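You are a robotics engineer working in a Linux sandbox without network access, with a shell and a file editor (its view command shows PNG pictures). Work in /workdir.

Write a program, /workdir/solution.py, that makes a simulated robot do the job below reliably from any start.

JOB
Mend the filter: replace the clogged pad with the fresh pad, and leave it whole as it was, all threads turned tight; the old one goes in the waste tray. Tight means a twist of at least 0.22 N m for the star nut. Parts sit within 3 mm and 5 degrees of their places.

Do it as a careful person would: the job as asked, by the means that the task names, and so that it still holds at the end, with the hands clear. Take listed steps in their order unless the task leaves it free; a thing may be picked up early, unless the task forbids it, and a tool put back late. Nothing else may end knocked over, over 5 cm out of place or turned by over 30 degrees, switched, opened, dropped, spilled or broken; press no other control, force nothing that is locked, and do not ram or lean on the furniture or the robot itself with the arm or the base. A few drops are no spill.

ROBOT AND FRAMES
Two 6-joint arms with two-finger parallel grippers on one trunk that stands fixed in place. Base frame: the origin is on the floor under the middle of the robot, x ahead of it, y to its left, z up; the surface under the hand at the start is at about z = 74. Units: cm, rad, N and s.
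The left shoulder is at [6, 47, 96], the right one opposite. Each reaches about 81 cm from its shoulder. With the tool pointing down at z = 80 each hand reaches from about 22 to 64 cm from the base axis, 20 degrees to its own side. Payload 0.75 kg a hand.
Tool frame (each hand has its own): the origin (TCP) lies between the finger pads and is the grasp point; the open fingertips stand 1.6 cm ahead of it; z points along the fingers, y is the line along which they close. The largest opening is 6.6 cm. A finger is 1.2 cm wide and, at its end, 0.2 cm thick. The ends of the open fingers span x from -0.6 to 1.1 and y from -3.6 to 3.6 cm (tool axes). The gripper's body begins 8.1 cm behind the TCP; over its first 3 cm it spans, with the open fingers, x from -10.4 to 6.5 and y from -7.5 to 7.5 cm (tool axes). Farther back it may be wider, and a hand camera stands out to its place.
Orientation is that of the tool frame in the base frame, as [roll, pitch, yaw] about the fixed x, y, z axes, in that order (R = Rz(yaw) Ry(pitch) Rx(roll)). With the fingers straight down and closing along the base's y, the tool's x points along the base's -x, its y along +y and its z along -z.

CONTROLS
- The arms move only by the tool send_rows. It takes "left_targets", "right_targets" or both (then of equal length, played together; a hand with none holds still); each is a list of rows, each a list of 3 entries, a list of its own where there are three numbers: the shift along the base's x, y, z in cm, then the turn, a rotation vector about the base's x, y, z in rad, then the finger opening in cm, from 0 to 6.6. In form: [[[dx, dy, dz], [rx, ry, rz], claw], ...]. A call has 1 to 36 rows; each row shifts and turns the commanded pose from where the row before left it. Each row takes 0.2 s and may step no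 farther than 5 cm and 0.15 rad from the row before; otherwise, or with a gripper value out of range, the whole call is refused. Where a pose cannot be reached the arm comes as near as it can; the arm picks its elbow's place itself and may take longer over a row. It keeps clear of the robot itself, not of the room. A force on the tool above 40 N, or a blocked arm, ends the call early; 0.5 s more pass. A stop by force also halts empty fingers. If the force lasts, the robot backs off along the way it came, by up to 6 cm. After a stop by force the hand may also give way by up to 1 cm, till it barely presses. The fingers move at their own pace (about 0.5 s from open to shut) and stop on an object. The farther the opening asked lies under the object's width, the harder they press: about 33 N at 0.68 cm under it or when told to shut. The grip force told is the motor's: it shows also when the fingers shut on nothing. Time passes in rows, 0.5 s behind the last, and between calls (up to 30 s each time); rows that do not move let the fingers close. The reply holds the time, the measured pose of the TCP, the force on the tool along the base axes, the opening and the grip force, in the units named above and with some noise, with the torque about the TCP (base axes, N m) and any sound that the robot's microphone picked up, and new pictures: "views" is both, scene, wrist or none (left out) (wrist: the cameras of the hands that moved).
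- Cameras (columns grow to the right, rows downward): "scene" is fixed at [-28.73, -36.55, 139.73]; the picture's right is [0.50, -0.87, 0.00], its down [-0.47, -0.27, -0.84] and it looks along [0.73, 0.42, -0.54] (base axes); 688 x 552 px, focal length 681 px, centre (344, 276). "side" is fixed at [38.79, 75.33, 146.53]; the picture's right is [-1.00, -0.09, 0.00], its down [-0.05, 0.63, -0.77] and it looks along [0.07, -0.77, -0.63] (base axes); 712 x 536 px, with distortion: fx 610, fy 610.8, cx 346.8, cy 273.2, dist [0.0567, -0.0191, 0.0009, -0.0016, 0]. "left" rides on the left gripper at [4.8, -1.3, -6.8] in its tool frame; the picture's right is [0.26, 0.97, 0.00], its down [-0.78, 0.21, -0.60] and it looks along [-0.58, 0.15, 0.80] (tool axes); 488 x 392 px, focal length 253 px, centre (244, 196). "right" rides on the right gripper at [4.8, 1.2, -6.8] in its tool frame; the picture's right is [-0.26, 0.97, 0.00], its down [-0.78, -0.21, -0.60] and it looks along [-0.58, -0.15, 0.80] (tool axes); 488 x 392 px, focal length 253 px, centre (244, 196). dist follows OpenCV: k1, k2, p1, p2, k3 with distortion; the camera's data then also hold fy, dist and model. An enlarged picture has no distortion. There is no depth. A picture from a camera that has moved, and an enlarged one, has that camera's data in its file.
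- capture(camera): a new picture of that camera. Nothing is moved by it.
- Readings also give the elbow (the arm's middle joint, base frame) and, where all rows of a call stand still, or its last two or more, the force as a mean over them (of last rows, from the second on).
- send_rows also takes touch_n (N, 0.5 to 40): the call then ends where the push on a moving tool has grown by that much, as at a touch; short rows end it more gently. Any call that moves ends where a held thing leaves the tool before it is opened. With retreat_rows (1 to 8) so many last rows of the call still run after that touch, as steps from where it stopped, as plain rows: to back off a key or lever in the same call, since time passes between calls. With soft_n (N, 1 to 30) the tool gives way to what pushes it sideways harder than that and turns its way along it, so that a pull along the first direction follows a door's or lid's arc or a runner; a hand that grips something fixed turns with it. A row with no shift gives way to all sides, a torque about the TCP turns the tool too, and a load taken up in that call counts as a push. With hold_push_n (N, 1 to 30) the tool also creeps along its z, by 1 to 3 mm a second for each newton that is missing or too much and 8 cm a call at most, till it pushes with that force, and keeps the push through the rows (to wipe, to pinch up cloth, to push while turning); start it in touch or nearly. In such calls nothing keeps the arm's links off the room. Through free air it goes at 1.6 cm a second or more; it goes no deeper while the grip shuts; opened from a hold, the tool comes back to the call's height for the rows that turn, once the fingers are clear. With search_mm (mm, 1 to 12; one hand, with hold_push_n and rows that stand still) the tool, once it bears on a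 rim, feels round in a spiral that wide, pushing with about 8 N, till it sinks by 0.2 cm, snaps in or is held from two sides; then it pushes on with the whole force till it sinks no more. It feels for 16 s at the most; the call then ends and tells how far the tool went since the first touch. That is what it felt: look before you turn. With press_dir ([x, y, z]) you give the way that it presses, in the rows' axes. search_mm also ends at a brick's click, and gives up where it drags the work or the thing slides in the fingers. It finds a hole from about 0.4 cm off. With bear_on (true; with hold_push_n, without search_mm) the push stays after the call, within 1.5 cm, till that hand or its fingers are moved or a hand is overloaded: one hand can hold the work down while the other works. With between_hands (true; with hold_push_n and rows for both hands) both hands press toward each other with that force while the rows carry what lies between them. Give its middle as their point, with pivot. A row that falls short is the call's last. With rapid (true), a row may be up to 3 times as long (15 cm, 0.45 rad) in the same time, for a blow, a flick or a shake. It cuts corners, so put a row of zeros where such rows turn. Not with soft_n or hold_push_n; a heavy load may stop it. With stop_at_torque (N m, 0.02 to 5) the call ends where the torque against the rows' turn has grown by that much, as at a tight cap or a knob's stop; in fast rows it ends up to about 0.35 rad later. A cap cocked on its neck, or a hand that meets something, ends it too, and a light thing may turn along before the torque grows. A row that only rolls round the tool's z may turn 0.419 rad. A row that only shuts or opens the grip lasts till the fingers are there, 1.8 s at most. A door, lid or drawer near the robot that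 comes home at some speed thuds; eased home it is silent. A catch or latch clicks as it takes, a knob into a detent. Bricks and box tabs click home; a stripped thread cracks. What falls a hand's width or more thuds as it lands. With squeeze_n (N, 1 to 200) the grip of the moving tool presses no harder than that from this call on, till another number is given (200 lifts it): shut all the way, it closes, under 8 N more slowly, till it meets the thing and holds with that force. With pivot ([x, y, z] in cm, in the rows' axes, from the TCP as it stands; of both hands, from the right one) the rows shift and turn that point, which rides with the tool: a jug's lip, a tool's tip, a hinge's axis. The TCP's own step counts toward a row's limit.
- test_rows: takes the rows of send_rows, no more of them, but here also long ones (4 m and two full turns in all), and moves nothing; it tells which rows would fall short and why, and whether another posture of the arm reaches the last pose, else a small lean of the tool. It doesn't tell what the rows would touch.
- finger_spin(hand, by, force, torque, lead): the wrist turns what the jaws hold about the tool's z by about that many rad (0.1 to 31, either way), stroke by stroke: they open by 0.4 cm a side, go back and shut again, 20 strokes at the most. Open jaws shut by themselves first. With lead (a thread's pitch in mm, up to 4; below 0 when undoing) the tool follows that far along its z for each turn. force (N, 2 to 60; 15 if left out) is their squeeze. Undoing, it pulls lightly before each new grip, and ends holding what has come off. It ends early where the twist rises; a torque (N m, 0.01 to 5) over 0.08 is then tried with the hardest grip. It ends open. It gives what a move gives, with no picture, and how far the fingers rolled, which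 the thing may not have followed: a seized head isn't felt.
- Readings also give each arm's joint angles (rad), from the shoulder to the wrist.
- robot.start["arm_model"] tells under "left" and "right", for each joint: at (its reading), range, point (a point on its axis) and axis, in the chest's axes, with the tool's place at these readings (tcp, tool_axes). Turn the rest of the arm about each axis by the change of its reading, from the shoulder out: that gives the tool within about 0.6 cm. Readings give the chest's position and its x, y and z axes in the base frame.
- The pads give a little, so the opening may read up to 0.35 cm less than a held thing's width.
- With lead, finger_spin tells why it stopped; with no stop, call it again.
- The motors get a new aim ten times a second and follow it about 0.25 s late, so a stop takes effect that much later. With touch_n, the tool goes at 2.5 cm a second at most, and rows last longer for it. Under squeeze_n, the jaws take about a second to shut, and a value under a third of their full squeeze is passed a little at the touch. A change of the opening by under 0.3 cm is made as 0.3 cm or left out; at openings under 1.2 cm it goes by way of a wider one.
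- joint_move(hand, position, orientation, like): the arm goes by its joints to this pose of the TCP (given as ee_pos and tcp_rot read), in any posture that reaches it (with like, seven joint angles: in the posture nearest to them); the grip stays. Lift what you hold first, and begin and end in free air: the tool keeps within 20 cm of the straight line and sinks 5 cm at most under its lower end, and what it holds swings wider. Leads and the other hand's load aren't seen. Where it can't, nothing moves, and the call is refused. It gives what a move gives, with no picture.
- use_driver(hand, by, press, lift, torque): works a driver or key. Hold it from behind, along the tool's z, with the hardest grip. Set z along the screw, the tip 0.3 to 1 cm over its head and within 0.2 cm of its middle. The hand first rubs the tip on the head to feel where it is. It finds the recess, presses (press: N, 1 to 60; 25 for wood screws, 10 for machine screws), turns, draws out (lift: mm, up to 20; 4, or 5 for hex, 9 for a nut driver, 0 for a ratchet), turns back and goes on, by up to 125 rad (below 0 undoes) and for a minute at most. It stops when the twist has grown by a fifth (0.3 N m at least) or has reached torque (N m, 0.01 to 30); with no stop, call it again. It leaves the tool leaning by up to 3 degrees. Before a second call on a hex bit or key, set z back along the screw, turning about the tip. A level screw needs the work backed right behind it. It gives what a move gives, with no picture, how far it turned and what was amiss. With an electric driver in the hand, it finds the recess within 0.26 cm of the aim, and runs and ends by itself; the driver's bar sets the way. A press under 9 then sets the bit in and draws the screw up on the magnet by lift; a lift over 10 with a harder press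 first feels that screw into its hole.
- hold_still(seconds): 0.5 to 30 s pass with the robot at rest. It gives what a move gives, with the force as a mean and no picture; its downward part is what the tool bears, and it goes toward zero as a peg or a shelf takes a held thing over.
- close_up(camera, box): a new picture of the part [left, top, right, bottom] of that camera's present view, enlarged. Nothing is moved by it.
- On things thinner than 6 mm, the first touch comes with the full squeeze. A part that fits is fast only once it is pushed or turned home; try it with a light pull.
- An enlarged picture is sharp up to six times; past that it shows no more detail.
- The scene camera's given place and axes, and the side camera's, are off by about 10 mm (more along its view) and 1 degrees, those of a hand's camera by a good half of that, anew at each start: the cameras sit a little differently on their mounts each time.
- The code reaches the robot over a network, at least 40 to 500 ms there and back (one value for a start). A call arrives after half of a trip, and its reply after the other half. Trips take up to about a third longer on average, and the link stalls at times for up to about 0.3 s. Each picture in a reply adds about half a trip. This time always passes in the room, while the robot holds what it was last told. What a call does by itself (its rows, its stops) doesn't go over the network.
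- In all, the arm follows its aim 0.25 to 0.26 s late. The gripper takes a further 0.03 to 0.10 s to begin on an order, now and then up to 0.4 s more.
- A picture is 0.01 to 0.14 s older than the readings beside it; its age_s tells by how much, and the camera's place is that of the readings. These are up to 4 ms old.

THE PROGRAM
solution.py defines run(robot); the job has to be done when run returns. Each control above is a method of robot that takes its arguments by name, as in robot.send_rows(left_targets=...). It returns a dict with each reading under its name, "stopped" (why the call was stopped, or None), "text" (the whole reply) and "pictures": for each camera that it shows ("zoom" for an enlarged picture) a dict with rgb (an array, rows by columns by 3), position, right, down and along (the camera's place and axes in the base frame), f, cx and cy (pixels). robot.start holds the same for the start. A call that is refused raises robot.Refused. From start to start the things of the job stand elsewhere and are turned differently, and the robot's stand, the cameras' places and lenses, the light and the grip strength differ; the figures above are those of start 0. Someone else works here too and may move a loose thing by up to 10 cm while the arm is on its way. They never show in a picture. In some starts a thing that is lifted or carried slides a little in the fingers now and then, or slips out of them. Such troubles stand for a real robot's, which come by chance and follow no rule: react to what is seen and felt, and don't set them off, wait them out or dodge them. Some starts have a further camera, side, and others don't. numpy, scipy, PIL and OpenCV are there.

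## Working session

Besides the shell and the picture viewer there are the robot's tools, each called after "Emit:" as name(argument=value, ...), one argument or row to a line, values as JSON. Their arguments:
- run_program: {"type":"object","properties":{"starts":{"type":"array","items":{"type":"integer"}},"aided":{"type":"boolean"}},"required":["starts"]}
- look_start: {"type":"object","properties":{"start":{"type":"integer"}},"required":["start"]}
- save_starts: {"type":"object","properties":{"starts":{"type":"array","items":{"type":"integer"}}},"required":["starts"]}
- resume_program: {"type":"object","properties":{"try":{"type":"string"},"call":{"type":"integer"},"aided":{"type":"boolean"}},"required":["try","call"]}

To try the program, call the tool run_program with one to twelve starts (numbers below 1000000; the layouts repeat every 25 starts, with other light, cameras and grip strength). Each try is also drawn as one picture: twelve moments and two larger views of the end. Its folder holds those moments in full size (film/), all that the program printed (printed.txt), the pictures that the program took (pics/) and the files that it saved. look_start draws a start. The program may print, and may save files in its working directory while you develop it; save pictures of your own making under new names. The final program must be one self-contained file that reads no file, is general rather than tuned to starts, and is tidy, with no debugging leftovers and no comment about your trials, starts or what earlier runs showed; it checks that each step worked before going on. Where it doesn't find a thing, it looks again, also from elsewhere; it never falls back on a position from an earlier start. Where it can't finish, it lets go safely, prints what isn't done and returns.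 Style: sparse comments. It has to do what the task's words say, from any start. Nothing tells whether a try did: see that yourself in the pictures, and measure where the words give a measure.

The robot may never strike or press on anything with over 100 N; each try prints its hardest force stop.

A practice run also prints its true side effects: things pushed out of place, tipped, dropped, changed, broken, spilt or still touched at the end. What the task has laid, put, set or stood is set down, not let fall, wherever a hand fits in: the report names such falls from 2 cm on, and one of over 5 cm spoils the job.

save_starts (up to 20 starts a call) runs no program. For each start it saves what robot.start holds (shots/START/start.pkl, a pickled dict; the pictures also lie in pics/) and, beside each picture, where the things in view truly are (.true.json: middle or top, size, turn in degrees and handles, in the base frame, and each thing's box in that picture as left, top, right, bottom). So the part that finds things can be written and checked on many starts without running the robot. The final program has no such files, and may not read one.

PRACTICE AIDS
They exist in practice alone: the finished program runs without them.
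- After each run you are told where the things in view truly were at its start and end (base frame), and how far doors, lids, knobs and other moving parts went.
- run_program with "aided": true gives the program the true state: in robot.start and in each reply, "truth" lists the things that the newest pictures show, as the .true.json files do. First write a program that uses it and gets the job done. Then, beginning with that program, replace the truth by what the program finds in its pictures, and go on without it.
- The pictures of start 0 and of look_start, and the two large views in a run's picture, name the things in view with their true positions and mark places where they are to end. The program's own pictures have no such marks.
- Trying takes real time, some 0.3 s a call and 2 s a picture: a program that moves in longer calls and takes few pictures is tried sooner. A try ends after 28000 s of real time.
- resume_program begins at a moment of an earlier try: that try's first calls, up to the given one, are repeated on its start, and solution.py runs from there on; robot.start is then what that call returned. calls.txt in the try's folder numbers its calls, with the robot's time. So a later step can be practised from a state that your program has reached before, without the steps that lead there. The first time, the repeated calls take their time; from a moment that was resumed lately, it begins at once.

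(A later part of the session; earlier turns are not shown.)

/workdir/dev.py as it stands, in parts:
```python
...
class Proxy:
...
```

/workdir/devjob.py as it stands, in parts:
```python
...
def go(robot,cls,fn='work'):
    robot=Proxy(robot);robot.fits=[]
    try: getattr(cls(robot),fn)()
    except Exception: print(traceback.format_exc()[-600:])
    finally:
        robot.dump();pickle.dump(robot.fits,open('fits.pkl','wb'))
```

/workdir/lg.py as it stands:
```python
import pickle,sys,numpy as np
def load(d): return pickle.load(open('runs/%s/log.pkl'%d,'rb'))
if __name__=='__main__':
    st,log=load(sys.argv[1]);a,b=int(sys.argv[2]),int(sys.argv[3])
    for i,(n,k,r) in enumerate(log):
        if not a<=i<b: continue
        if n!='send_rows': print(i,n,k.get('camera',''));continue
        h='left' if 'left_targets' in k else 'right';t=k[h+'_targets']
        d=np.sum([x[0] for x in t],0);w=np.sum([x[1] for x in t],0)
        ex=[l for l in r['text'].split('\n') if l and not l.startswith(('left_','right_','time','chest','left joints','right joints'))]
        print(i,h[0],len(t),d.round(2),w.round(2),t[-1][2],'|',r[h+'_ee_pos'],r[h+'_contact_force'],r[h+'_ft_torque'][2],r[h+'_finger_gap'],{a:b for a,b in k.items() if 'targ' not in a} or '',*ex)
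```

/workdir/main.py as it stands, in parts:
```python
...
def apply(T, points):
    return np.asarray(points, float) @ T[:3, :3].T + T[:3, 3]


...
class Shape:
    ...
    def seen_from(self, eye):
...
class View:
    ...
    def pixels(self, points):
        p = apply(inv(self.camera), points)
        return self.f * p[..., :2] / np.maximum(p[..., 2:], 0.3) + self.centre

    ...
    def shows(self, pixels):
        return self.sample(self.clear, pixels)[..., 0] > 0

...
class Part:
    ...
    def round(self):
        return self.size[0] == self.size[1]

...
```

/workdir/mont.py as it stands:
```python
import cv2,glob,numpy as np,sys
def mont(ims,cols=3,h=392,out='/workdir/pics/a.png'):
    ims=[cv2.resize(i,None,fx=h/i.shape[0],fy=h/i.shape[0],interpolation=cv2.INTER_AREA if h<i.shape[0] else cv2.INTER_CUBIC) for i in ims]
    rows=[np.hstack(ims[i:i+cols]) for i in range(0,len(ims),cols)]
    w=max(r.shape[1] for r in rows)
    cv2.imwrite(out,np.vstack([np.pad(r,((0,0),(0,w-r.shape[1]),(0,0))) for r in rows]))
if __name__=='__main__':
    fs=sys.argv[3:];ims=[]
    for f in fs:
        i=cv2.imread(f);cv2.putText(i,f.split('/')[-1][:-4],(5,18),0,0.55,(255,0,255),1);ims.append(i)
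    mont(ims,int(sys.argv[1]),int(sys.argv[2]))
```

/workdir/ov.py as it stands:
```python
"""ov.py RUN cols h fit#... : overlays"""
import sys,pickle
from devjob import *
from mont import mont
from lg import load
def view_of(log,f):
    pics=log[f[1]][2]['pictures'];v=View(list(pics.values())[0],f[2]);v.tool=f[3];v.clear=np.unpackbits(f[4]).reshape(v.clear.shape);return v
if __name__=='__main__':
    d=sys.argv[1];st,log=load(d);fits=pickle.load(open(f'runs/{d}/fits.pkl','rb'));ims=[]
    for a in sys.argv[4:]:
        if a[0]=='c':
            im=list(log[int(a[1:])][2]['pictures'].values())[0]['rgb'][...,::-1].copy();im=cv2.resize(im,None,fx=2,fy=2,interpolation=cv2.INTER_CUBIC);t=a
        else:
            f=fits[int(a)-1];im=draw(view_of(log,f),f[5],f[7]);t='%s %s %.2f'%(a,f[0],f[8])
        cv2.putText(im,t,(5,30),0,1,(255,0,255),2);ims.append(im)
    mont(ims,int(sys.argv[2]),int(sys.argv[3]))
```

```bash
cd /workdir; python3 - <<'E'
s=open('devjob.py').read()
s=s.replace('''    robot=Proxy(robot);robot.fits=[]
    try: getattr(cls(robot),fn)()
    except Exception: print(traceback.format_exc()[-600:])
    finally:
''','''    import io,contextlib
    robot=Proxy(robot);robot.fits=[];out=io.StringIO()
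    try:
        with contextlib.redirect_stdout(out):
            try: getattr(cls(robot),fn)()
            except Exception: print(traceback.format_exc()[-600:])
    finally:
        open('trace.txt','w').write(out.getvalue())
        print(' | '.join(l.replace('Trying again: ','')[:60] for l in out.getvalue().split('\\n') if l[:1].isupper() or 'Error' in l)[-330:])
''')
open('devjob.py','w').write(s)
E
for s in 1 2 4 5 6 9 10 14 16 19 23 24; do echo "== $s"; grep -E "^Trying|^   cal" runs/015_start$s/printed.txt | uniq -c | head -6| cut -c1-170; done
```

```text
== 1
      1    cal [ 0.   -0.17  0.06  1.13 -0.68 -1.02] [ 0.    0.   -0.01 -0.15 -0.28  0.13] [0.6  2.52 1.79 0.77 0.74 1.48] 2
      1    cal [ 0.   -0.24  0.17  0.94  1.68  2.11] [ 0.01 -0.01  0.   -0.19  0.48  0.57] [0.37 0.63 0.57 0.81 0.32 0.59] 2
      8 Trying again: the filter is not where it was.
== 2
      1    cal [-0.   -0.44  0.78  3.   -0.56  1.38] [-0.   -0.   -0.01  0.73 -0.3   0.52] [1.69 1.2  0.88 0.31 0.91 0.59] 1
      1    cal [ 0.    0.24 -0.49 -0.96 -0.93  1.64] [-0.01 -0.    0.   -0.14 -0.18 -0.76] [0.55 0.3  0.24 0.39 0.23 0.3 ] 1
      1 Trying again: the head plate slipped out of the fingers.
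      7 Trying again: the waste tray is not where it was.
== 4
      1    cal [ 0.7   0.44  0.27 -6.29 -2.43  0.99] [ 0.    0.01  0.01  0.27  0.66 -0.47] [0.99] 2
      1 Trying again: the views of the filter disagree.
      1    cal [ 0.    0.62 -0.3  -4.47  1.    0.24] [-0.    0.    0.01  0.34  0.62 -0.55] [0.51 0.8  1.23 0.56 0.83 0.67] 2
      1    cal [-0.    0.19 -0.14 -0.77  1.4   2.38] [-0.   -0.    0.   -0.14  0.15 -0.02] [0.3  0.31 0.43 0.36 0.36 0.29] 2
      1 Trying again: the filter is not where it was.
      1 Trying again: the clogged pad is not where it was.
== 5
      1    cal [ 0.   -0.43  0.59 -0.54  1.59  1.92] [ 0.    0.01 -0.    0.9  -0.69  0.43] [1.19 0.65 0.71 0.49 0.65 0.41] 1
      1    cal [-0.    0.36 -0.38 -1.05 -2.08 -0.62] [ 0.01 -0.   -0.01  0.46  0.39  0.57] [0.67 0.39 0.45 0.28 0.17 0.5 ] 1
      1 Trying again: the filter is not where it was.
      7 Trying again: the waste tray is not where it was.
== 6
      1    cal [ 0.   -0.49  0.8   2.68 -1.1   3.25] [ 0.    0.    0.   -0.14  0.38 -0.08] [0.99 0.84 1.51 0.45 1.9  0.63] 2
      1    cal [ 0.    0.02 -0.27 -1.47 -2.01  0.08] [-0.    0.   -0.    0.06  0.01  0.58] [1.01 0.68 0.29 0.77 0.34 0.35] 2
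      7 Trying again: the waste tray is not where it was.
      1 Trying again: the clogged pad slipped out of the fingers.
== 9
      1    cal [-0.    0.07 -0.15  0.47 -1.69 -1.88] [ 0.01  0.01 -0.01  0.4   0.8  -0.34] [1.5  1.35 2.08 1.09 1.02 0.79] 2
      1    cal [ 0.    0.29 -0.52 -4.25 -1.91  4.14] [ 0.   -0.   -0.   -0.26 -0.07 -1.27] [1.09 0.79 0.73 0.42 0.46 0.35] 1
      1 Trying again: the filter is not where it was.
      1 Trying again: the star nut is not where it was.
== 10
      1    cal [-0.    0.37 -0.47 -1.65 -0.85 -2.35] [ 0.01  0.01 -0.    0.14 -0.21 -0.25] [1.03 0.57 2.72 0.45 0.6  0.81] 1
      1    cal [-0.   -0.11  0.44 -1.55 -0.5   2.02] [ 0.    0.   -0.   -0.04 -0.1   0.78] [0.49 0.39 0.37 0.84 0.45 0.47] 2
      1 Trying again: the waste tray is not where it was.
      1 Trying again: the clogged pad is not where it was.
      4 Trying again: the waste tray is not where it was.
      1 Trying again: the fingers did not get round the clogged pad.
== 14
      1    cal [ 0.   -0.2   0.28  1.11  0.74 -2.3 ] [ 0.   -0.01 -0.01  0.04  0.43 -0.23] [0.72 0.46 0.52 0.77 1.09 0.65] 2
      1    cal [ 0.    0.13 -0.25  3.21 -1.01  1.02] [ 0.    0.   -0.   -0.29 -0.16  0.38] [0.62 0.37 0.52 0.46 0.56 0.37] 1
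      2 Trying again: the filter is not where it was.
      1 Trying again: the star nut is not where it was.
== 16
      1    cal [ 0.   -0.    0.13 -3.23 -1.04  2.43] [-0.01  0.    0.01  0.23  0.61  0.49] [4.39 1.35 0.57 1.32 0.92 0.65] 2
      1    cal [-0.   -0.37  0.36  2.37  0.76 -0.61] [-0.01  0.    0.    0.22  0.26  0.74] [0.39 0.33 0.36 0.44 0.34 0.62] 1
      3 Trying again: the filter is not where it was.
      5 Trying again: the waste tray is not where it was.
== 19
      1    cal [ 0.    0.45  0.03 -2.3  -5.38 -0.45] [ 0.   -0.   -0.   -0.13 -0.01  0.85] [0.14] 2
      1 Trying again: the views of the filter disagree.
      1    cal [ 0.   -0.12  0.59 -4.98 -0.55  3.6 ] [ 0.01 -0.01 -0.   -0.05  0.03  0.82] [0.97 0.53 2.21 1.08 1.1  0.69] 2
      1    cal [ 0.   -0.13  0.63 -2.06 -0.75  0.24] [-0.   -0.   -0.   -0.31 -0.02  0.13] [0.51 0.38 0.51 0.32 0.48 0.59] 1
      7 Trying again: the waste tray is not where it was.
== 23
      1    cal [ 0.   -0.22 -0.48  4.2   0.59  2.18] [ 0.01  0.    0.   -0.3   0.36 -0.27] [0.75 1.78 1.14 1.58 1.32 0.88] 2
      1 Trying again: the head plate slipped out of the fingers.
      1 Trying again: the filter is not where it was.
      6 Trying again: the right arm was stopped.
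== 24
      1    cal [ 0.   -0.07 -0.13  2.84  1.58  1.39] [ 0.01  0.   -0.   -0.37 -0.17  0.86] [0.92 2.91 2.34 0.42 0.49 0.56] 2
      1    cal [ 0.   -0.42  0.69  3.38  2.43  0.95] [ 0.    0.01  0.01  0.14 -0.45 -0.09] [0.43 0.47 0.31 0.43 0.47 0.71] 2
      3 Trying again: the filter is not where it was.
      5 Trying again: the waste tray is not where it was.
```

```bash
cd /workdir && python3 ov.py 015_start9 2 500 75 76 && cp pics/a.png pics/b.png; grep -n "star nut" runs/015_start9/printed.txt | head -14 | cut -c1-100;  grep -n "fit.*star nut" runs/015_start14/printed.txt | head -14 | cut -c1-100
```

```text
58:       star nut [40.6, 8.3, 84.6] -148.0 0
59:       star nut [32.5, 3.3, 84.6] -148.0 0
73:unscrew c56 star nut
79:  fit#57 c60 star nut q0.48 n58 [0.  0.1 3.3] [ 0.19 -0.07 -0.03]
80:  fit#58 c64 star nut q0.53 n58 [-0.   0.   4.5] [ 0.06 -0.14 -0.04]
81:  fit#59 c71 star nut q0.57 n58 [-0.  -0.   4.4] [ 0.06  0.29 -0.01]
82:  fit#60 c79 star nut q0.57 n59 [-0.  -0.1 -1.9] [-0.15  0.16 -0.01]
83:  fit#61 c87 star nut q0.56 n58 [ 0.  -0.  11.6] [-0.25 -0.01  0.08]
84:  fit#62 c95 star nut q0.74 n58 [0.  0.  7.2] [-0.1  -0.19  0.12]
85:  fit#63 c103 star nut q0.73 n58 [ 0.  -0.   3.7] [-0.01 -0.14  0.03]
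86:  fit#64 c112 star nut q0.70 n58 [-0.  -0.  -2.6] [ 0.12 -0.05  0.01]
87:  fit#65 c120 star nut q0.70 n58 [-0.   0.  -3.9] [ 0.11  0.03 -0.01]
89:  fit#66 c127 held star nut q0.76 n47 [ 1.3 -0.9 -0.4] [-0.07  0.03 -0.13]
91:  fit#67 c129 held star nut q0.84 n46 [ 0.4  0.1 -0.3] [-0.01  0.03  0.02]
129:  fit#90 c95 star nut q0.49 n58 [0.  0.1 0.3] [0.11 0.07 0.04]
130:  fit#91 c98 star nut q0.57 n58 [-0.  -0.1 -0.2] [ 0.12 -0.03 -0.08]
131:  fit#92 c106 star nut q0.53 n59 [-0.  -0.2 -2.5] [-0.09  0.25  0.02]
132:  fit#93 c115 star nut q0.52 n59 [ 0.1 -0.1 -0.1] [-0.27 -0.03  0.03]
133:  fit#94 c123 star nut q0.53 n59 [ 0.1 -0.   5.6] [-0.18 -0.13 -0.05]
134:  fit#95 c131 star nut q0.49 n58 [0.1 0.  9.3] [-0.01 -0.24 -0.02]
135:  fit#96 c139 star nut q0.63 n58 [0.  0.  7.8] [ 0.14 -0.18 -0.  ]
136:  fit#97 c149 star nut q0.68 n59 [0.  0.1 9. ] [ 0.2  -0.02  0.04]
137:  fit#98 c157 star nut q0.68 n58 [-0.1  0.1  2. ] [0.22 0.13 0.03]
139:  fit#99 c165 held star nut q0.64 n45 [-0.4  0.2 -2.9] [-0.18  0.09  0.1 ]
141:  fit#100 c167 held star nut q0.84 n47 [0.4 1.1 1.6] [-0.03  0.02 -0.03]
150:  fit#108 c176 star nut q0.11 n58 [ 0.1 -0.   0.7] [-0.01 -0.2  -0.01]
165:  fit#109 c181 spot star nut q0.11 n57 [-0.  -0.  -0.3] [-0.02  0.14  0.01]
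166:  fit#110 c185 spot star nut q0.22 n57 [-0.2 -0.  -1.8] [0.01 0.52 0.05]
```

View /workdir/pics/b.png

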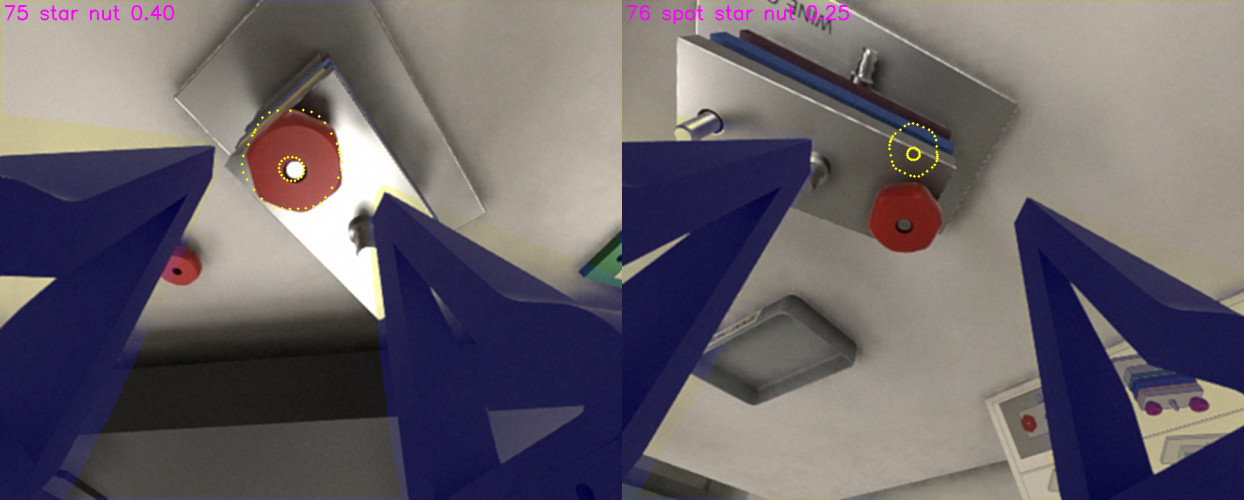

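```bash
cd /workdir && cat > crop.py <<'E'
"""crop.py half cols RUN:fit# ... : enlarged crops round fits"""
import sys,pickle
from ov import *
def crop(v,shape,T,half,t,size=300,guess=None):
    c=v.pixels(apply(T,(0,0,1.5))).round().astype(int);k=size/(2*half)
    M=np.array([[k,0,-k*(c[0]-half)],[0,k,-k*(c[1]-half)]]);im=cv2.warpAffine(v.rgb[...,::-1],M,(size,size),flags=cv2.INTER_CUBIC)
    for TT,col in ((T,(0,255,255)),):
        P,_=shape.seen_from(apply(inv(TT),v.camera[:3,3]))
        for u in v.pixels(apply(TT,P)):
            if v.shows(u[None])[0]:cv2.circle(im,tuple((M@np.r_[u,1]).round().astype(int)),1,col,-1)
    cv2.putText(im,t,(3,15),0,.5,(255,0,255),1);return im
if __name__=='__main__':
    ims=[];C={}
    for a in sys.argv[3:]:
        d,ns=a.split(':')
        st,log=load(d);fits=pickle.load(open(f'runs/{d}/fits.pkl','rb'))
        for n in ns.split(','):
            f=fits[int(n)-1];ims.append(crop(view_of(log,f),f[5],f[7],int(sys.argv[1]),'%s %s %.2f'%(d[9:],n,f[8])))
    mont(ims,int(sys.argv[2]),300)
E
python3 crop.py 55 5 015_start9:57,58,59,62,65,66,75 015_start14:90,92,94,97,99,100,108,109
```

```text
(no output)
```

View /workdir/pics/a.png

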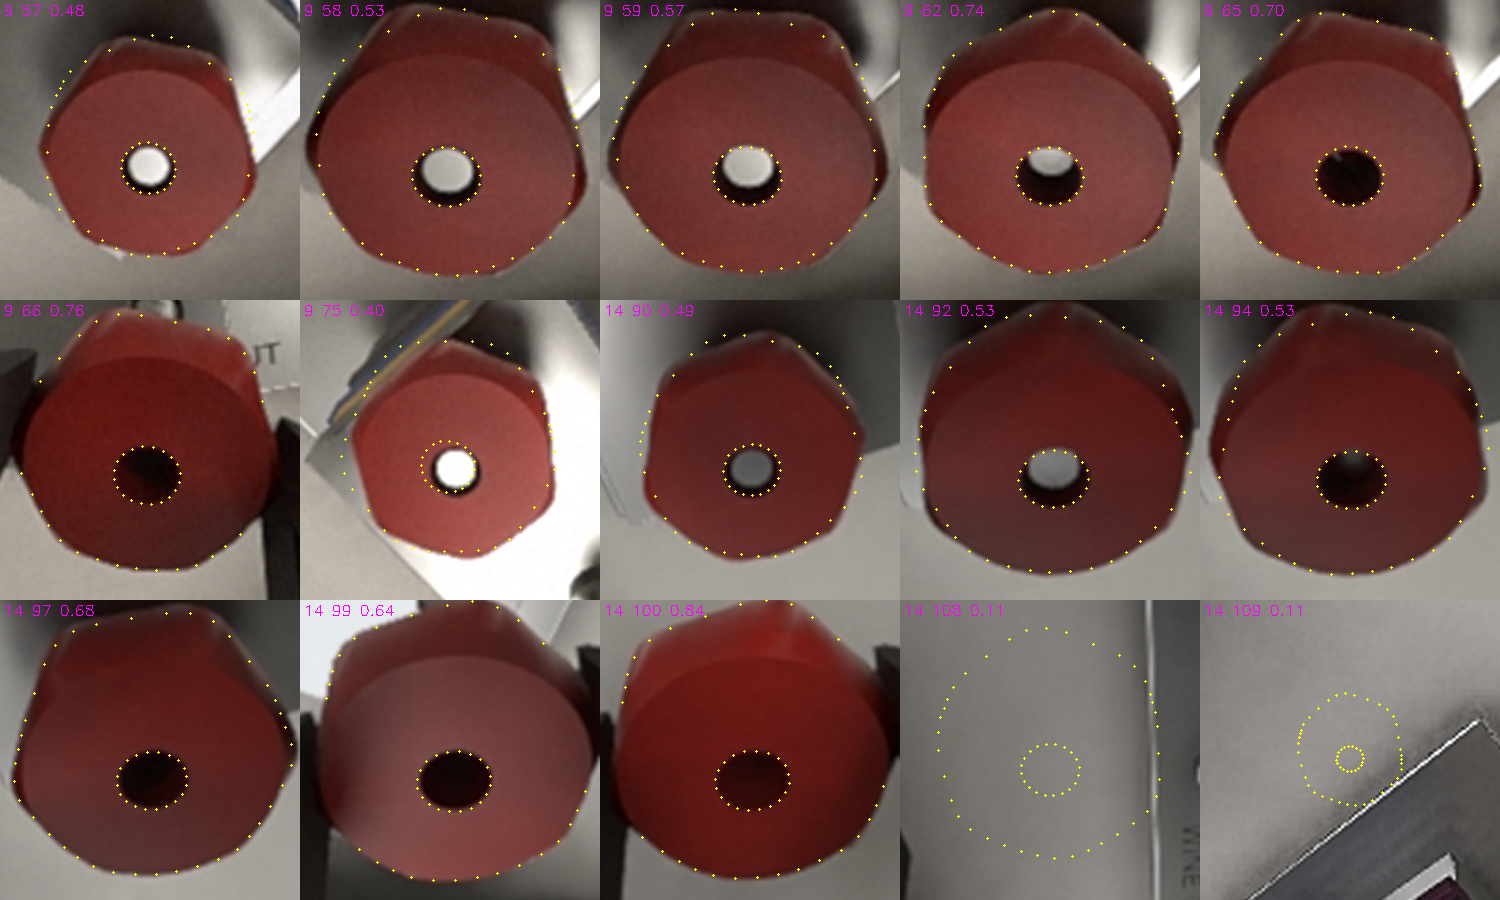

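```bash
cd /workdir && python3 ov.py 015_start14 2 560 103 107 && cp pics/a.png pics/b.png; python3 ov.py 015_start1 2 560 162 && cp pics/a.png pics/c.png; for s in 1 2 4 5 6 9 10 14 16 19 23 24; do echo -n "$s: "; awk '/spot filter/{c=$2; q=substr($5,2); if(c!=pc&&pc!="")printf "%s ",b; if(c!=pc)b=0; if(q>b)b=q; pc=c} END{print b}' runs/015_start$s/printed.txt | cut -c1-150; done
```

```text
1: 0.68 0.70 0.69 0.63 0.68 0.64 0.64 0.64 0.61 0.62 0.64 0.64 0.63 0.64 0.63 0.63 0.65 0.63 0.62 0.65 0.61 0.64 0.65 0.64 0.65 0.65 0.64
2: 0.65 0.68 0.69 0.64 0.69 0.69 0.68 0.72 0.67 0.68 0.63
4: 0.74 0.72 0.71 0.72 0.74 0.72 0.67 0.71 0.64 0.63 0.69 0.63
5: 0.64 0.65 0.67 0.65 0.62 0.63 0.66 0.64 0.67 0.63 0.67 0.67
6: 0.28 0.77 0.75 0.73 0.72 0.72 0.67 0.63 0.66 0.62
9: 0.71 0.28 0.62 0.66 0.68 0.79 0.58 0.65
10: 0.68 0.68 0.69 0.72 0.70 0.69 0.59 0.63 0.63 0.62
14: 0.68 0.60 0.59 0.73 0.56 0.74 0.55 0.59 0.55
16: 0.69 0.67 0.66 0.63 0.65 0.68 0.63 0.63 0.61 0.62 0.63 0.60 0.63 0.63 0.63 0.62 0.66
19: 0.74 0.73 0.74 0.74 0.71 0.70 0.65 0.59 0.59 0.61
23: 0.57 0.56 0.57 0.59 0.56 0.58 0.65 0.59 0.62 0.31 0.30 0.23 0.30 0.51 0.25 0.32 0.29 0.23 0.25 0.42 0.34 0.30 0.40 0.34 0.32 0.59 0.39 0.34 0.09 0.31 
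24: 0.69 0.74 0.73 0.74 0.67 0.74 0.73 0.63 0.73 0.73 0.64 0.73 0.72 0.71 0.62 0.56 0.60 0.68
```

View /workdir/pics/b.png

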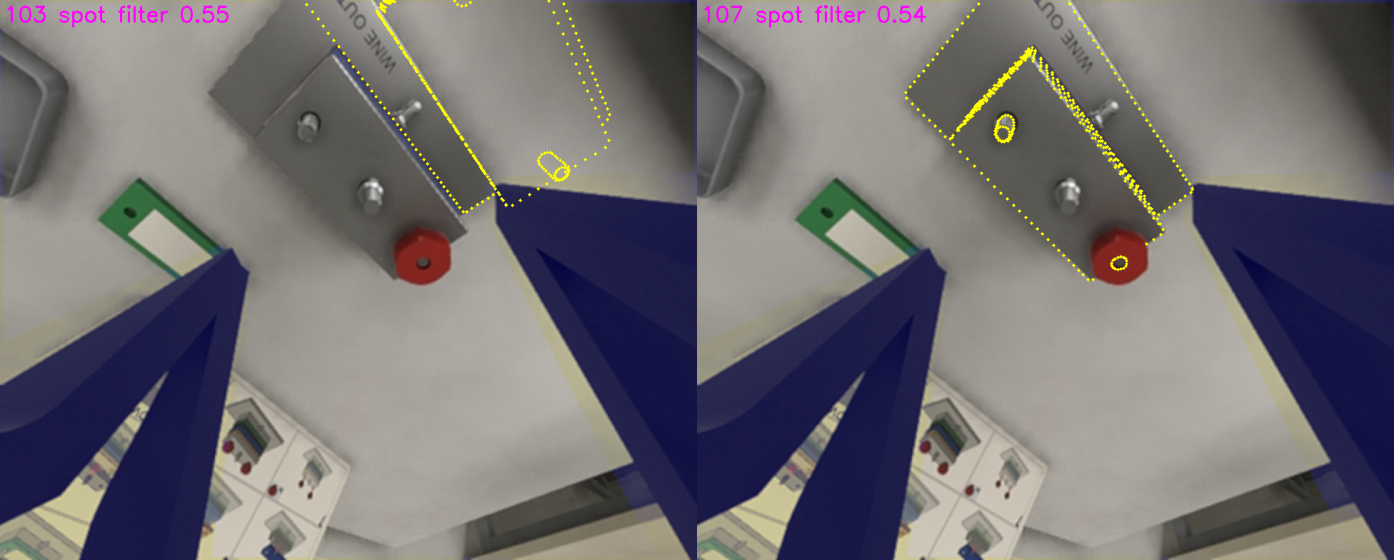

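```bash
cd /workdir && grep -n -B4 -A14 "head plate slipped" runs/015_start23/printed.txt | cut -c1-150 | grep -v "^[0-9]*-       [cfw]"; grep -n -A25 "^recover" runs/015_start23/printed.txt | grep -v "       " | head -50 | cut -c1-110;  grep -n -B2 -A1 "head plate slipped" runs/015_start2/printed.txt | cut -c1-150; grep -n "head plate \[" runs/015_start2/printed.txt | head -3;  grep -n "fit.* cal" runs/015_start4/printed.txt | head -7
```

```text
82-  fit#70 c182 spot filter q0.29 n261 [ 0.7 -0.3  3.6] [-0.17  0.2   0.03]
83-  fit#71 c182 spot filter q0.56 n389 [ 0.2 -0.2  0.3] [ 0.02 -0.08 -0.03]
84-  fit#72 c184 head plate q0.54 n126 [ 0.2  0.3 -0. ] [-0.12 -0.08 -0.  ]
85-lift c187 left
86:Trying again: the head plate slipped out of the fingers.
87-   !! c188 stopped in row 5 (left hand): the held thing left the tool; the commanded pose is now the measured one []
93-       head plate [45.8, 26.1, 83.9] -24.0 0
94-       star nut [51.5, 39.4, 75.1] 151.0 0
95-       star nut [43.9, 41.0, 75.1] 150.0 0
98-recover c189
99-pick c191 left head plate [28. 32. 74.]
100-  fit#73 c193 spot filter q0.23 n435 [ 0.1 -0.4 -0.4] [-0.12 -0.04 -0.02]
98:recover c189
99-pick c191 left head plate [28. 32. 74.]
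100-  fit#73 c193 spot filter q0.23 n435 [ 0.1 -0.4 -0.4] [-0.12 -0.04 -0.02]
101-  fit#74 c193 spot filter q0.57 n381 [ 0.2  0.6 -0.4] [ 0.14 -0.05  0.1 ]
102-  fit#75 c193 spot filter q0.40 n178 [ 0.3  0.2 -0.4] [ 0.31 -0.08 -0.  ]
103-  fit#76 c193 spot filter q0.25 n443 [0.2 0.1 3.5] [ 0.39 -0.05 -0.01]
104-  fit#77 c193 spot filter q0.11 n415 [ 1.2 -0.1 -4.1] [ 0.17 -0.42 -0.09]
105-  fit#78 c193 spot filter q0.49 n36 [0.1 0.  2.4] [ 0.09  0.24 -0.01]
106-  fit#79 c193 spot filter q0.58 n381 [ 0.2  0.6 -0.2] [ 0.01  0.07 -0.01]
107-  fit#80 c195 head plate q0.53 n124 [-0.  -0.   0.3] [-0.18  0.    0.09]
108-lift c200 left
109-  fit#81 c202 held head plate q0.65 n104 [ 0.4  0.3 -0.2] [-0.06 -0.07 -0.01]
110-put c202 left [28. 32. 74.]
111-  fit#82 c204 held head plate q0.60 n105 [ 0.3 -0.1  0.3] [-0.01  0.01  0.  ]
112-pick c208 left coarse pad [32. 46. 74.]
113-  fit#83 c210 spot filter q0.65 n433 [ 0.1  0.  -0.1] [-1.98  0.13  0.12]
114-  fit#84 c212 coarse pad q0.73 n147 [ 0.  -0.1  0.2] [-0.13 -0.06  0.13]
115-lift c216 left
116-  fit#85 c218 held coarse pad q0.66 n134 [ 0.4 -0.2 -0. ] [-0.03  0.   -0.  ]
117-put c218 left [32. 46. 74.]
118-  fit#86 c220 held coarse pad q0.68 n134 [-0.1  0.1 -0. ] [-0.02 -0.01 -0.02]
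119-pick c225 left feed plate [48. 50. 74.]
120-  fit#87 c227 spot filter q0.16 n407 [ 1.   0.3 -0. ] [-0.13  0.26 -0.06]
121-  fit#88 c227 spot filter q0.56 n42 [-0.   0.1 -0. ] [0.37 0.05 0.01]
122-  fit#89 c227 spot filter q0.38 n426 [ 1.   0.  -0.3] [-1.16 -1.61  0.07]
123-  fit#90 c227 spot filter q0.15 n467 [-1.4  2.  -0.5] [ 0.32  0.15 -0.03]
--
139:recover c228
140-find c228 filter
141-  fit#94 c230 spot filter q0.16 n404 [ 0.6  0.1 -0. ] [-0.02  0.29  0.01]
142-  fit#95 c230 spot filter q0.62 n40 [-0.   0.3 -0.1] [ 0.14 -0.12  0.06]
143-  fit#96 c230 spot filter q0.14 n465 [ 0.2 -0.  -4.4] [ 0.32  0.45 -0.05]
144-  fit#97 c230 spot filter q0.35 n383 [-2.1  1.3 -7.4] [0.99 0.63 0.07]
145-  fit#98 c230 spot filter q0.13 n349 [ 0.8  0.1 -0.3] [ 0.05 -0.24  0.  ]
146-  fit#99 c230 spot filter q0.14 n173 [0.2 0.1 3.5] [ 0.01  0.11 -0.02]
147-  fit#100 c230 spot filter q0.60 n370 [ 0.6  0.5 -0.1] [-0.03  0.02  0.08]
148-  fit#101 c234 spot filter q0.26 n385 [ 1.7 -3.2 -0.9] [-2.38 -0.04 -0.6 ]
149-  fit#102 c234 spot filter q0.31 n568 [ -4.1   0.5 -15.9] [ 0.59 -1.41 -2.2 ]
150-  fit#103 c234 spot filter q0.15 n472 [ 0.2 -1.  -5.8] [-1.67 -0.34 -0.34]
151-  fit#104 c234 spot filter q0.20 n483 [-2.1  2.7 15.1] [ 1.09 -1.03 -0.54]
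152-  fit#105 c234 spot filter q0.25 n352 [3.  0.5 0.4] [ 0.11 -1.2  -0.92]
153-  fit#106 c234 spot filter q0.24 n341 [ 2.3  1.9 -6.9] [-0.26 -0.18 -0.77]
154-  fit#107 c234 spot filter q0.26 n381 [ 1.6 -1.2 -0.5] [-0.32  0.12 -0.7 ]
155-  fit#108 c236 spot filter q0.29 n497 [-6.4 -0.4 -0. ] [-0.01  0.33 -2.  ]
156-  fit#109 c236 spot filter q0.24 n353 [ 0.4  1.  11.9] [-0.06  0.29 -2.45]
157-  fit#110 c236 spot filter q0.30 n497 [ -6.5   0.3 -12. ] [-0.05 -1.19 -2.  ]
158-  fit#111 c236 spot filter q0.26 n366 [-1.  -1.2 -3.9] [0.84 0.78 1.01]
159-  fit#112 c236 spot filter q0.25 n288 [ -1.2  -1.2 -12.2] [-0.47  0.28 -0.01]
160-  fit#113 c236 spot filter q0.17 n289 [-1.1  0.3  1.3] [-0.43 -0.23  0.28]
161-  fit#114 c236 spot filter q0.10 n439 [-1.8 -0.8 -4. ] [-0.6   0.06  1.  ]
65-  fit#50 c212 head plate q0.59 n127 [-0.2 -0.3  0.1] [ 0.2   0.09 -0.03]
66-lift c216 left
67:Trying again: the head plate slipped out of the fingers.
68-   !! c217 stopped in row 5 (left hand): the held thing left the tool; the commanded pose is now the measured one []
63:pick c208 left head plate [30. 20. 74.]
74:       head plate [45.7, 11.2, 83.9] -77.0 0
80:pick c221 left head plate [30. 20. 74.]
8:  fit#6 c8 cal q0.19 n389 [-1.7 -1.7 -0. ] [-0.52  2.11 -0.28]
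9:  fit#7 c11 cal q0.52 n331 [-3.4 -0.5 -0.8] [-0.34 -0.57  0.04]
10:  fit#8 c13 cal q0.18 n360 [ 0.9 -0.1  1.2] [-0.13  0.11  0.08]
11:  fit#9 c15 cal q0.13 n377 [-3.4  0.5  0.6] [ 0.44  1.85 -0.46]
12:  fit#10 c17 cal q0.29 n210 [-0.1 -0.3  0.3] [-0.09  1.53  0.22]
13:  fit#11 c19 cal q0.34 n301 [-4.3 -1.  -1.2] [-0.89  1.17 -0.06]
31:  fit#13 c24 cal q0.73 n350 [ 0.1 -0.1 -0.6] [ 0.43 -0.03  0.2 ]
```

```bash
cd /workdir && head -8 runs/015_start4/printed.txt | cut -c1-120; head -12 runs/015_start19/printed.txt | cut -c1-120; python3 ov.py 015_start4 3 400 2 5 6
```

```text
find c2 filter
  fit#1 c6 spot filter q0.57 n336 [-1.7  2.4 -2.2] [-0.97  0.32 -0.25]
  fit#2 c6 spot filter q0.59 n317 [-1.8  3.3  0.8] [ 0.16  0.19 -0.28]
  fit#3 c6 spot filter q0.47 n404 [-3.8  2.5 13. ] [ 0.04  0.49 -0.65]
  fit#4 c6 spot filter q0.26 n404 [-2.2  1.6 -3. ] [-0.61 -0.31  0.27]
  fit#5 c6 spot filter q0.74 n215 [3.9 1.5 0.6] [0.11 1.14 0.41]
calibrate c6 left filter
  fit#6 c8 cal q0.19 n389 [-1.7 -1.7 -0. ] [-0.52  2.11 -0.28]
find c2 filter
  fit#1 c6 spot filter q0.74 n338 [ 2.1  3.8 -1.2] [-0.63  0.61  0.64]
  fit#2 c6 spot filter q0.67 n102 [ 1.3  0.  -2. ] [ 0.14 -0.46  1.07]
calibrate c6 left filter
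  fit#3 c8 cal q0.30 n371 [2.6 0.5 0.6] [ 0.29  1.69 -0.3 ]
  fit#4 c11 cal q0.21 n338 [ 1.6 -0.7 -1. ] [0.34 1.45 0.49]
  fit#5 c13 cal q0.32 n408 [ 1.6  1.5 -0.3] [ 0.48  2.15 -0.04]
  fit#6 c15 cal q0.21 n350 [ 0.5 -0.1  1.1] [-0.33  1.64  0.34]
  fit#7 c17 cal q0.20 n296 [-0.7 -0.4  1.4] [-0.09  0.42  0.09]
  fit#8 c19 cal q0.49 n313 [-5.6  0.5 -0.7] [0.45 0.94 0.03]
   cal [ 0.    0.45  0.03 -2.3  -5.38 -0.45] [ 0.   -0.   -0.   -0.13 -0.01  0.85] [0.14] 2
Trying again: the views of the filter disagree.
```

View /workdir/pics/a.png

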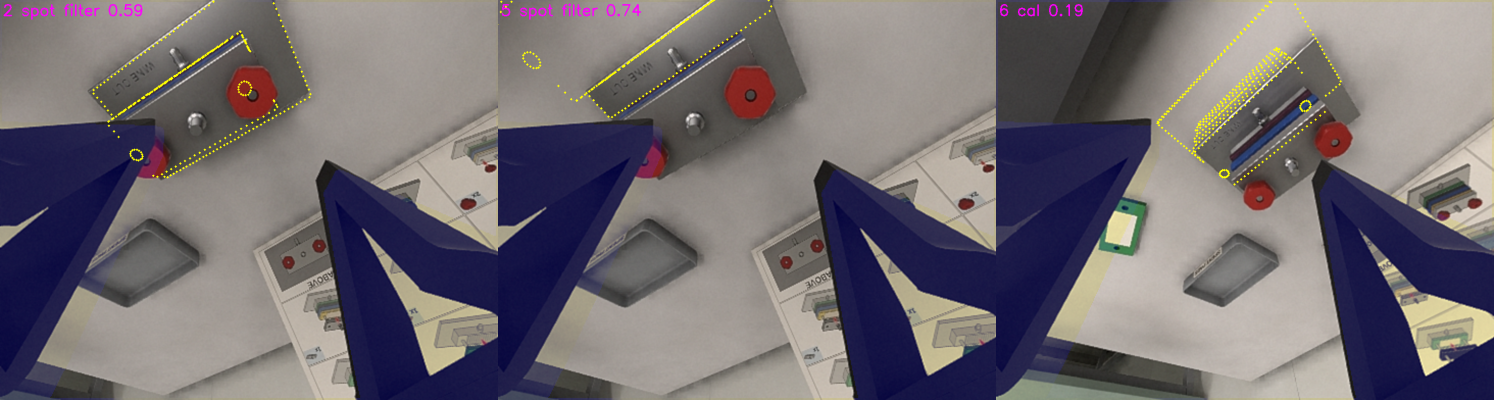

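```bash
cd /workdir && python3 ov.py 015_start4 3 400 132 133 135 && cp pics/a.png pics/b.png; python3 ov.py 015_start16 3 400 211 206 && python3 - <<'E'
import cv2,numpy as np
a=cv2.imread('/workdir/pics/b.png');b=cv2.imread('/workdir/pics/a.png');w=max(a.shape[1],b.shape[1])
cv2.imwrite('/workdir/pics/a.png',np.vstack([np.pad(x,((0,0),(0,w-x.shape[1]),(0,0))) for x in (a,b)]))
E
```

```text
(no output)
```

View /workdir/pics/a.png

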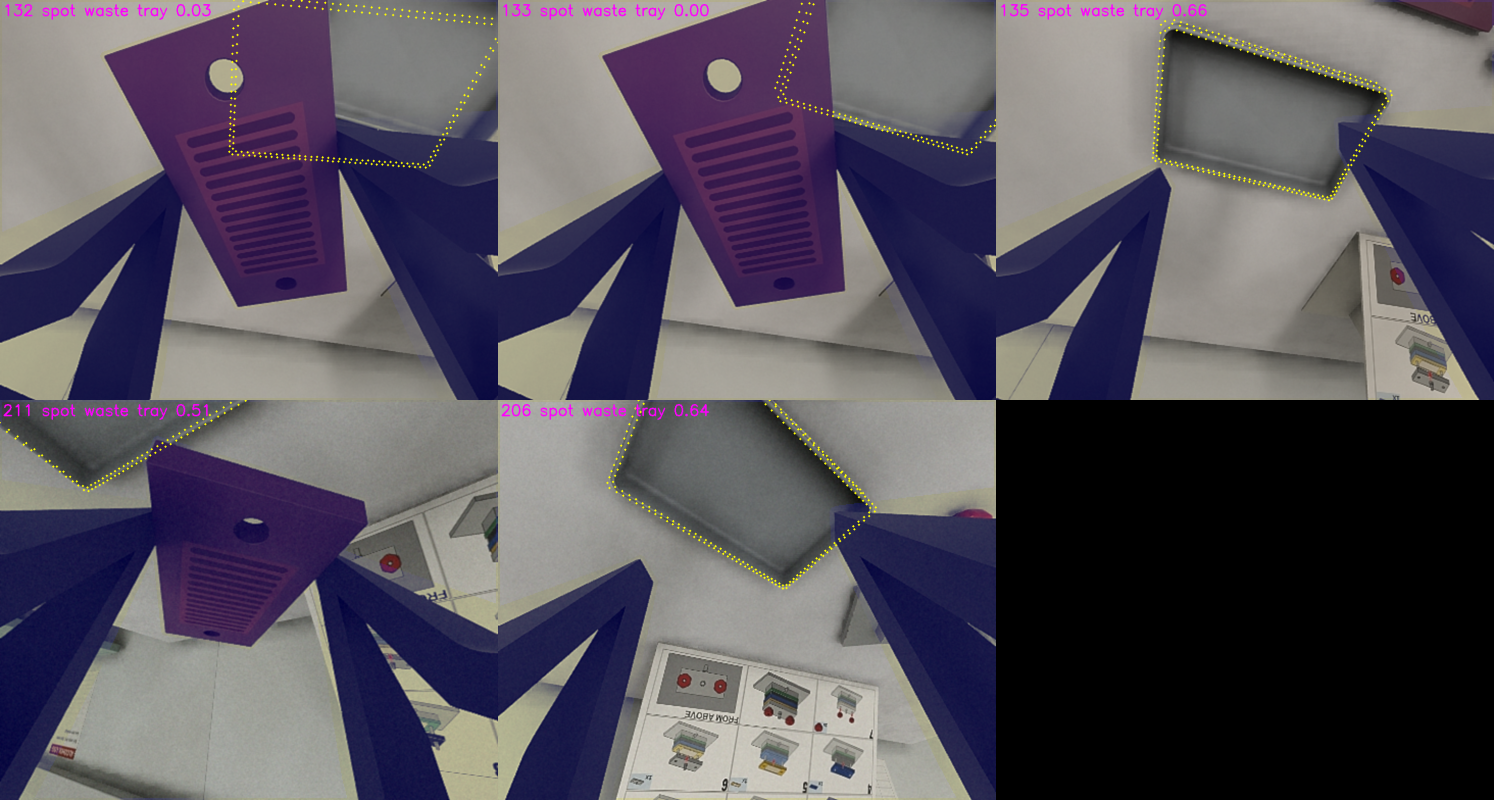

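```bash
cd /workdir && for s in 4 10; do grep -n -B5 -A9 "clogged pad is not" runs/015_start$s/printed.txt | grep -v "       [cfhsw][oeiatr][lear]" | cut -c1-120; done; python3 lg.py 015_start10 435 442 | cut -c1-220; python3 crop.py 130 4 015_start4:135 015_start6:241 015_start5:190 015_start19:200 >/dev/null; python3 - <<'E'
import re
s=open('/workdir/crop.py').read().replace("size=300","size=375").replace("int(sys.argv[2]),300)","int(sys.argv[2]),375)");open('/workdir/crop.py','w').write(s)
E
python3 crop.py 130 4 015_start4:135 015_start6:241 015_start5:190 015_start19:200
```

```text
151-  fit#92 c292 held clogged pad q0.87 n90 [-0.2  0.1  0. ] [ 0.01  0.   -0.01]
152-discard c298
153-pick c298 right clogged pad [ 51.7 -20.3  74.4] waste tray
154-  fit#93 c301 spot clogged pad q0.81 n120 [0.6 0.3 1.6] [ 0.04  0.09 -0.09]
155-  fit#94 c303 clogged pad q0.25 n104 [-0.   0.  -0.3] [0.12 0.32 0.07]
156:Trying again: the clogged pad is not where it was.
157-   !! c303 None []
157-  fit#109 c333 spot waste tray q0.61 n236 [-0.6 -0.4  0. ] [ 0.04 -0.   -0.27]
158-discard c333
159-pick c333 right clogged pad [ 57.2 -25.6  74.1] waste tray
160-  fit#110 c335 spot clogged pad q0.86 n132 [0.6 0.  0.4] [ 0.09  0.06 -0.05]
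161-  fit#111 c337 clogged pad q0.11 n90 [-0.   0.1 -0.3] [-0.06 -0.14 -0.05]
162:Trying again: the clogged pad is not where it was.
163-   !! c337 None []
435 r 1 [ 0.71 -0.22  0.93] [ 0.   -0.01  0.  ] 6.6 | [42.43, -11.98, 77.19] [-3.7, -3.7, 1.0] -0.1 6.6 
436 r 1 [-0.39  0.54  0.43] [ 0.01 -0.01  0.  ] 6.6 | [42.51, -11.73, 77.17] [5.7, 6.7, -2.6] -0.05 6.6 
437 r 1 [-0.24 -0.02  0.04] [-0.    0.01 -0.  ] 6.6 | [42.1, -11.67, 77.16] [5.5, 5.8, -4.2] 0.07 6.6 
438 r 1 [ 0.79 -0.03  0.32] [ 0.01 -0.01  0.  ] 6.6 | [42.29, -11.71, 77.28] [-0.5, 0.7, -2.9] -0.06 6.6 
439 r 2 [-0.3  -0.28 -2.51] [-0.01  0.02 -0.  ] 6.6 | [42.56, -11.49, 76.73] [0.1, 0.4, 1.2] -0.07 6.6 
440 capture scene
441 r 7 [ 0.04  0.11 15.62] [ 0.03 -0.03  0.01] 6.6 | [42.47, -11.58, 90.31] [0.7, 1.1, -4.2] -0.07 6.6 
```

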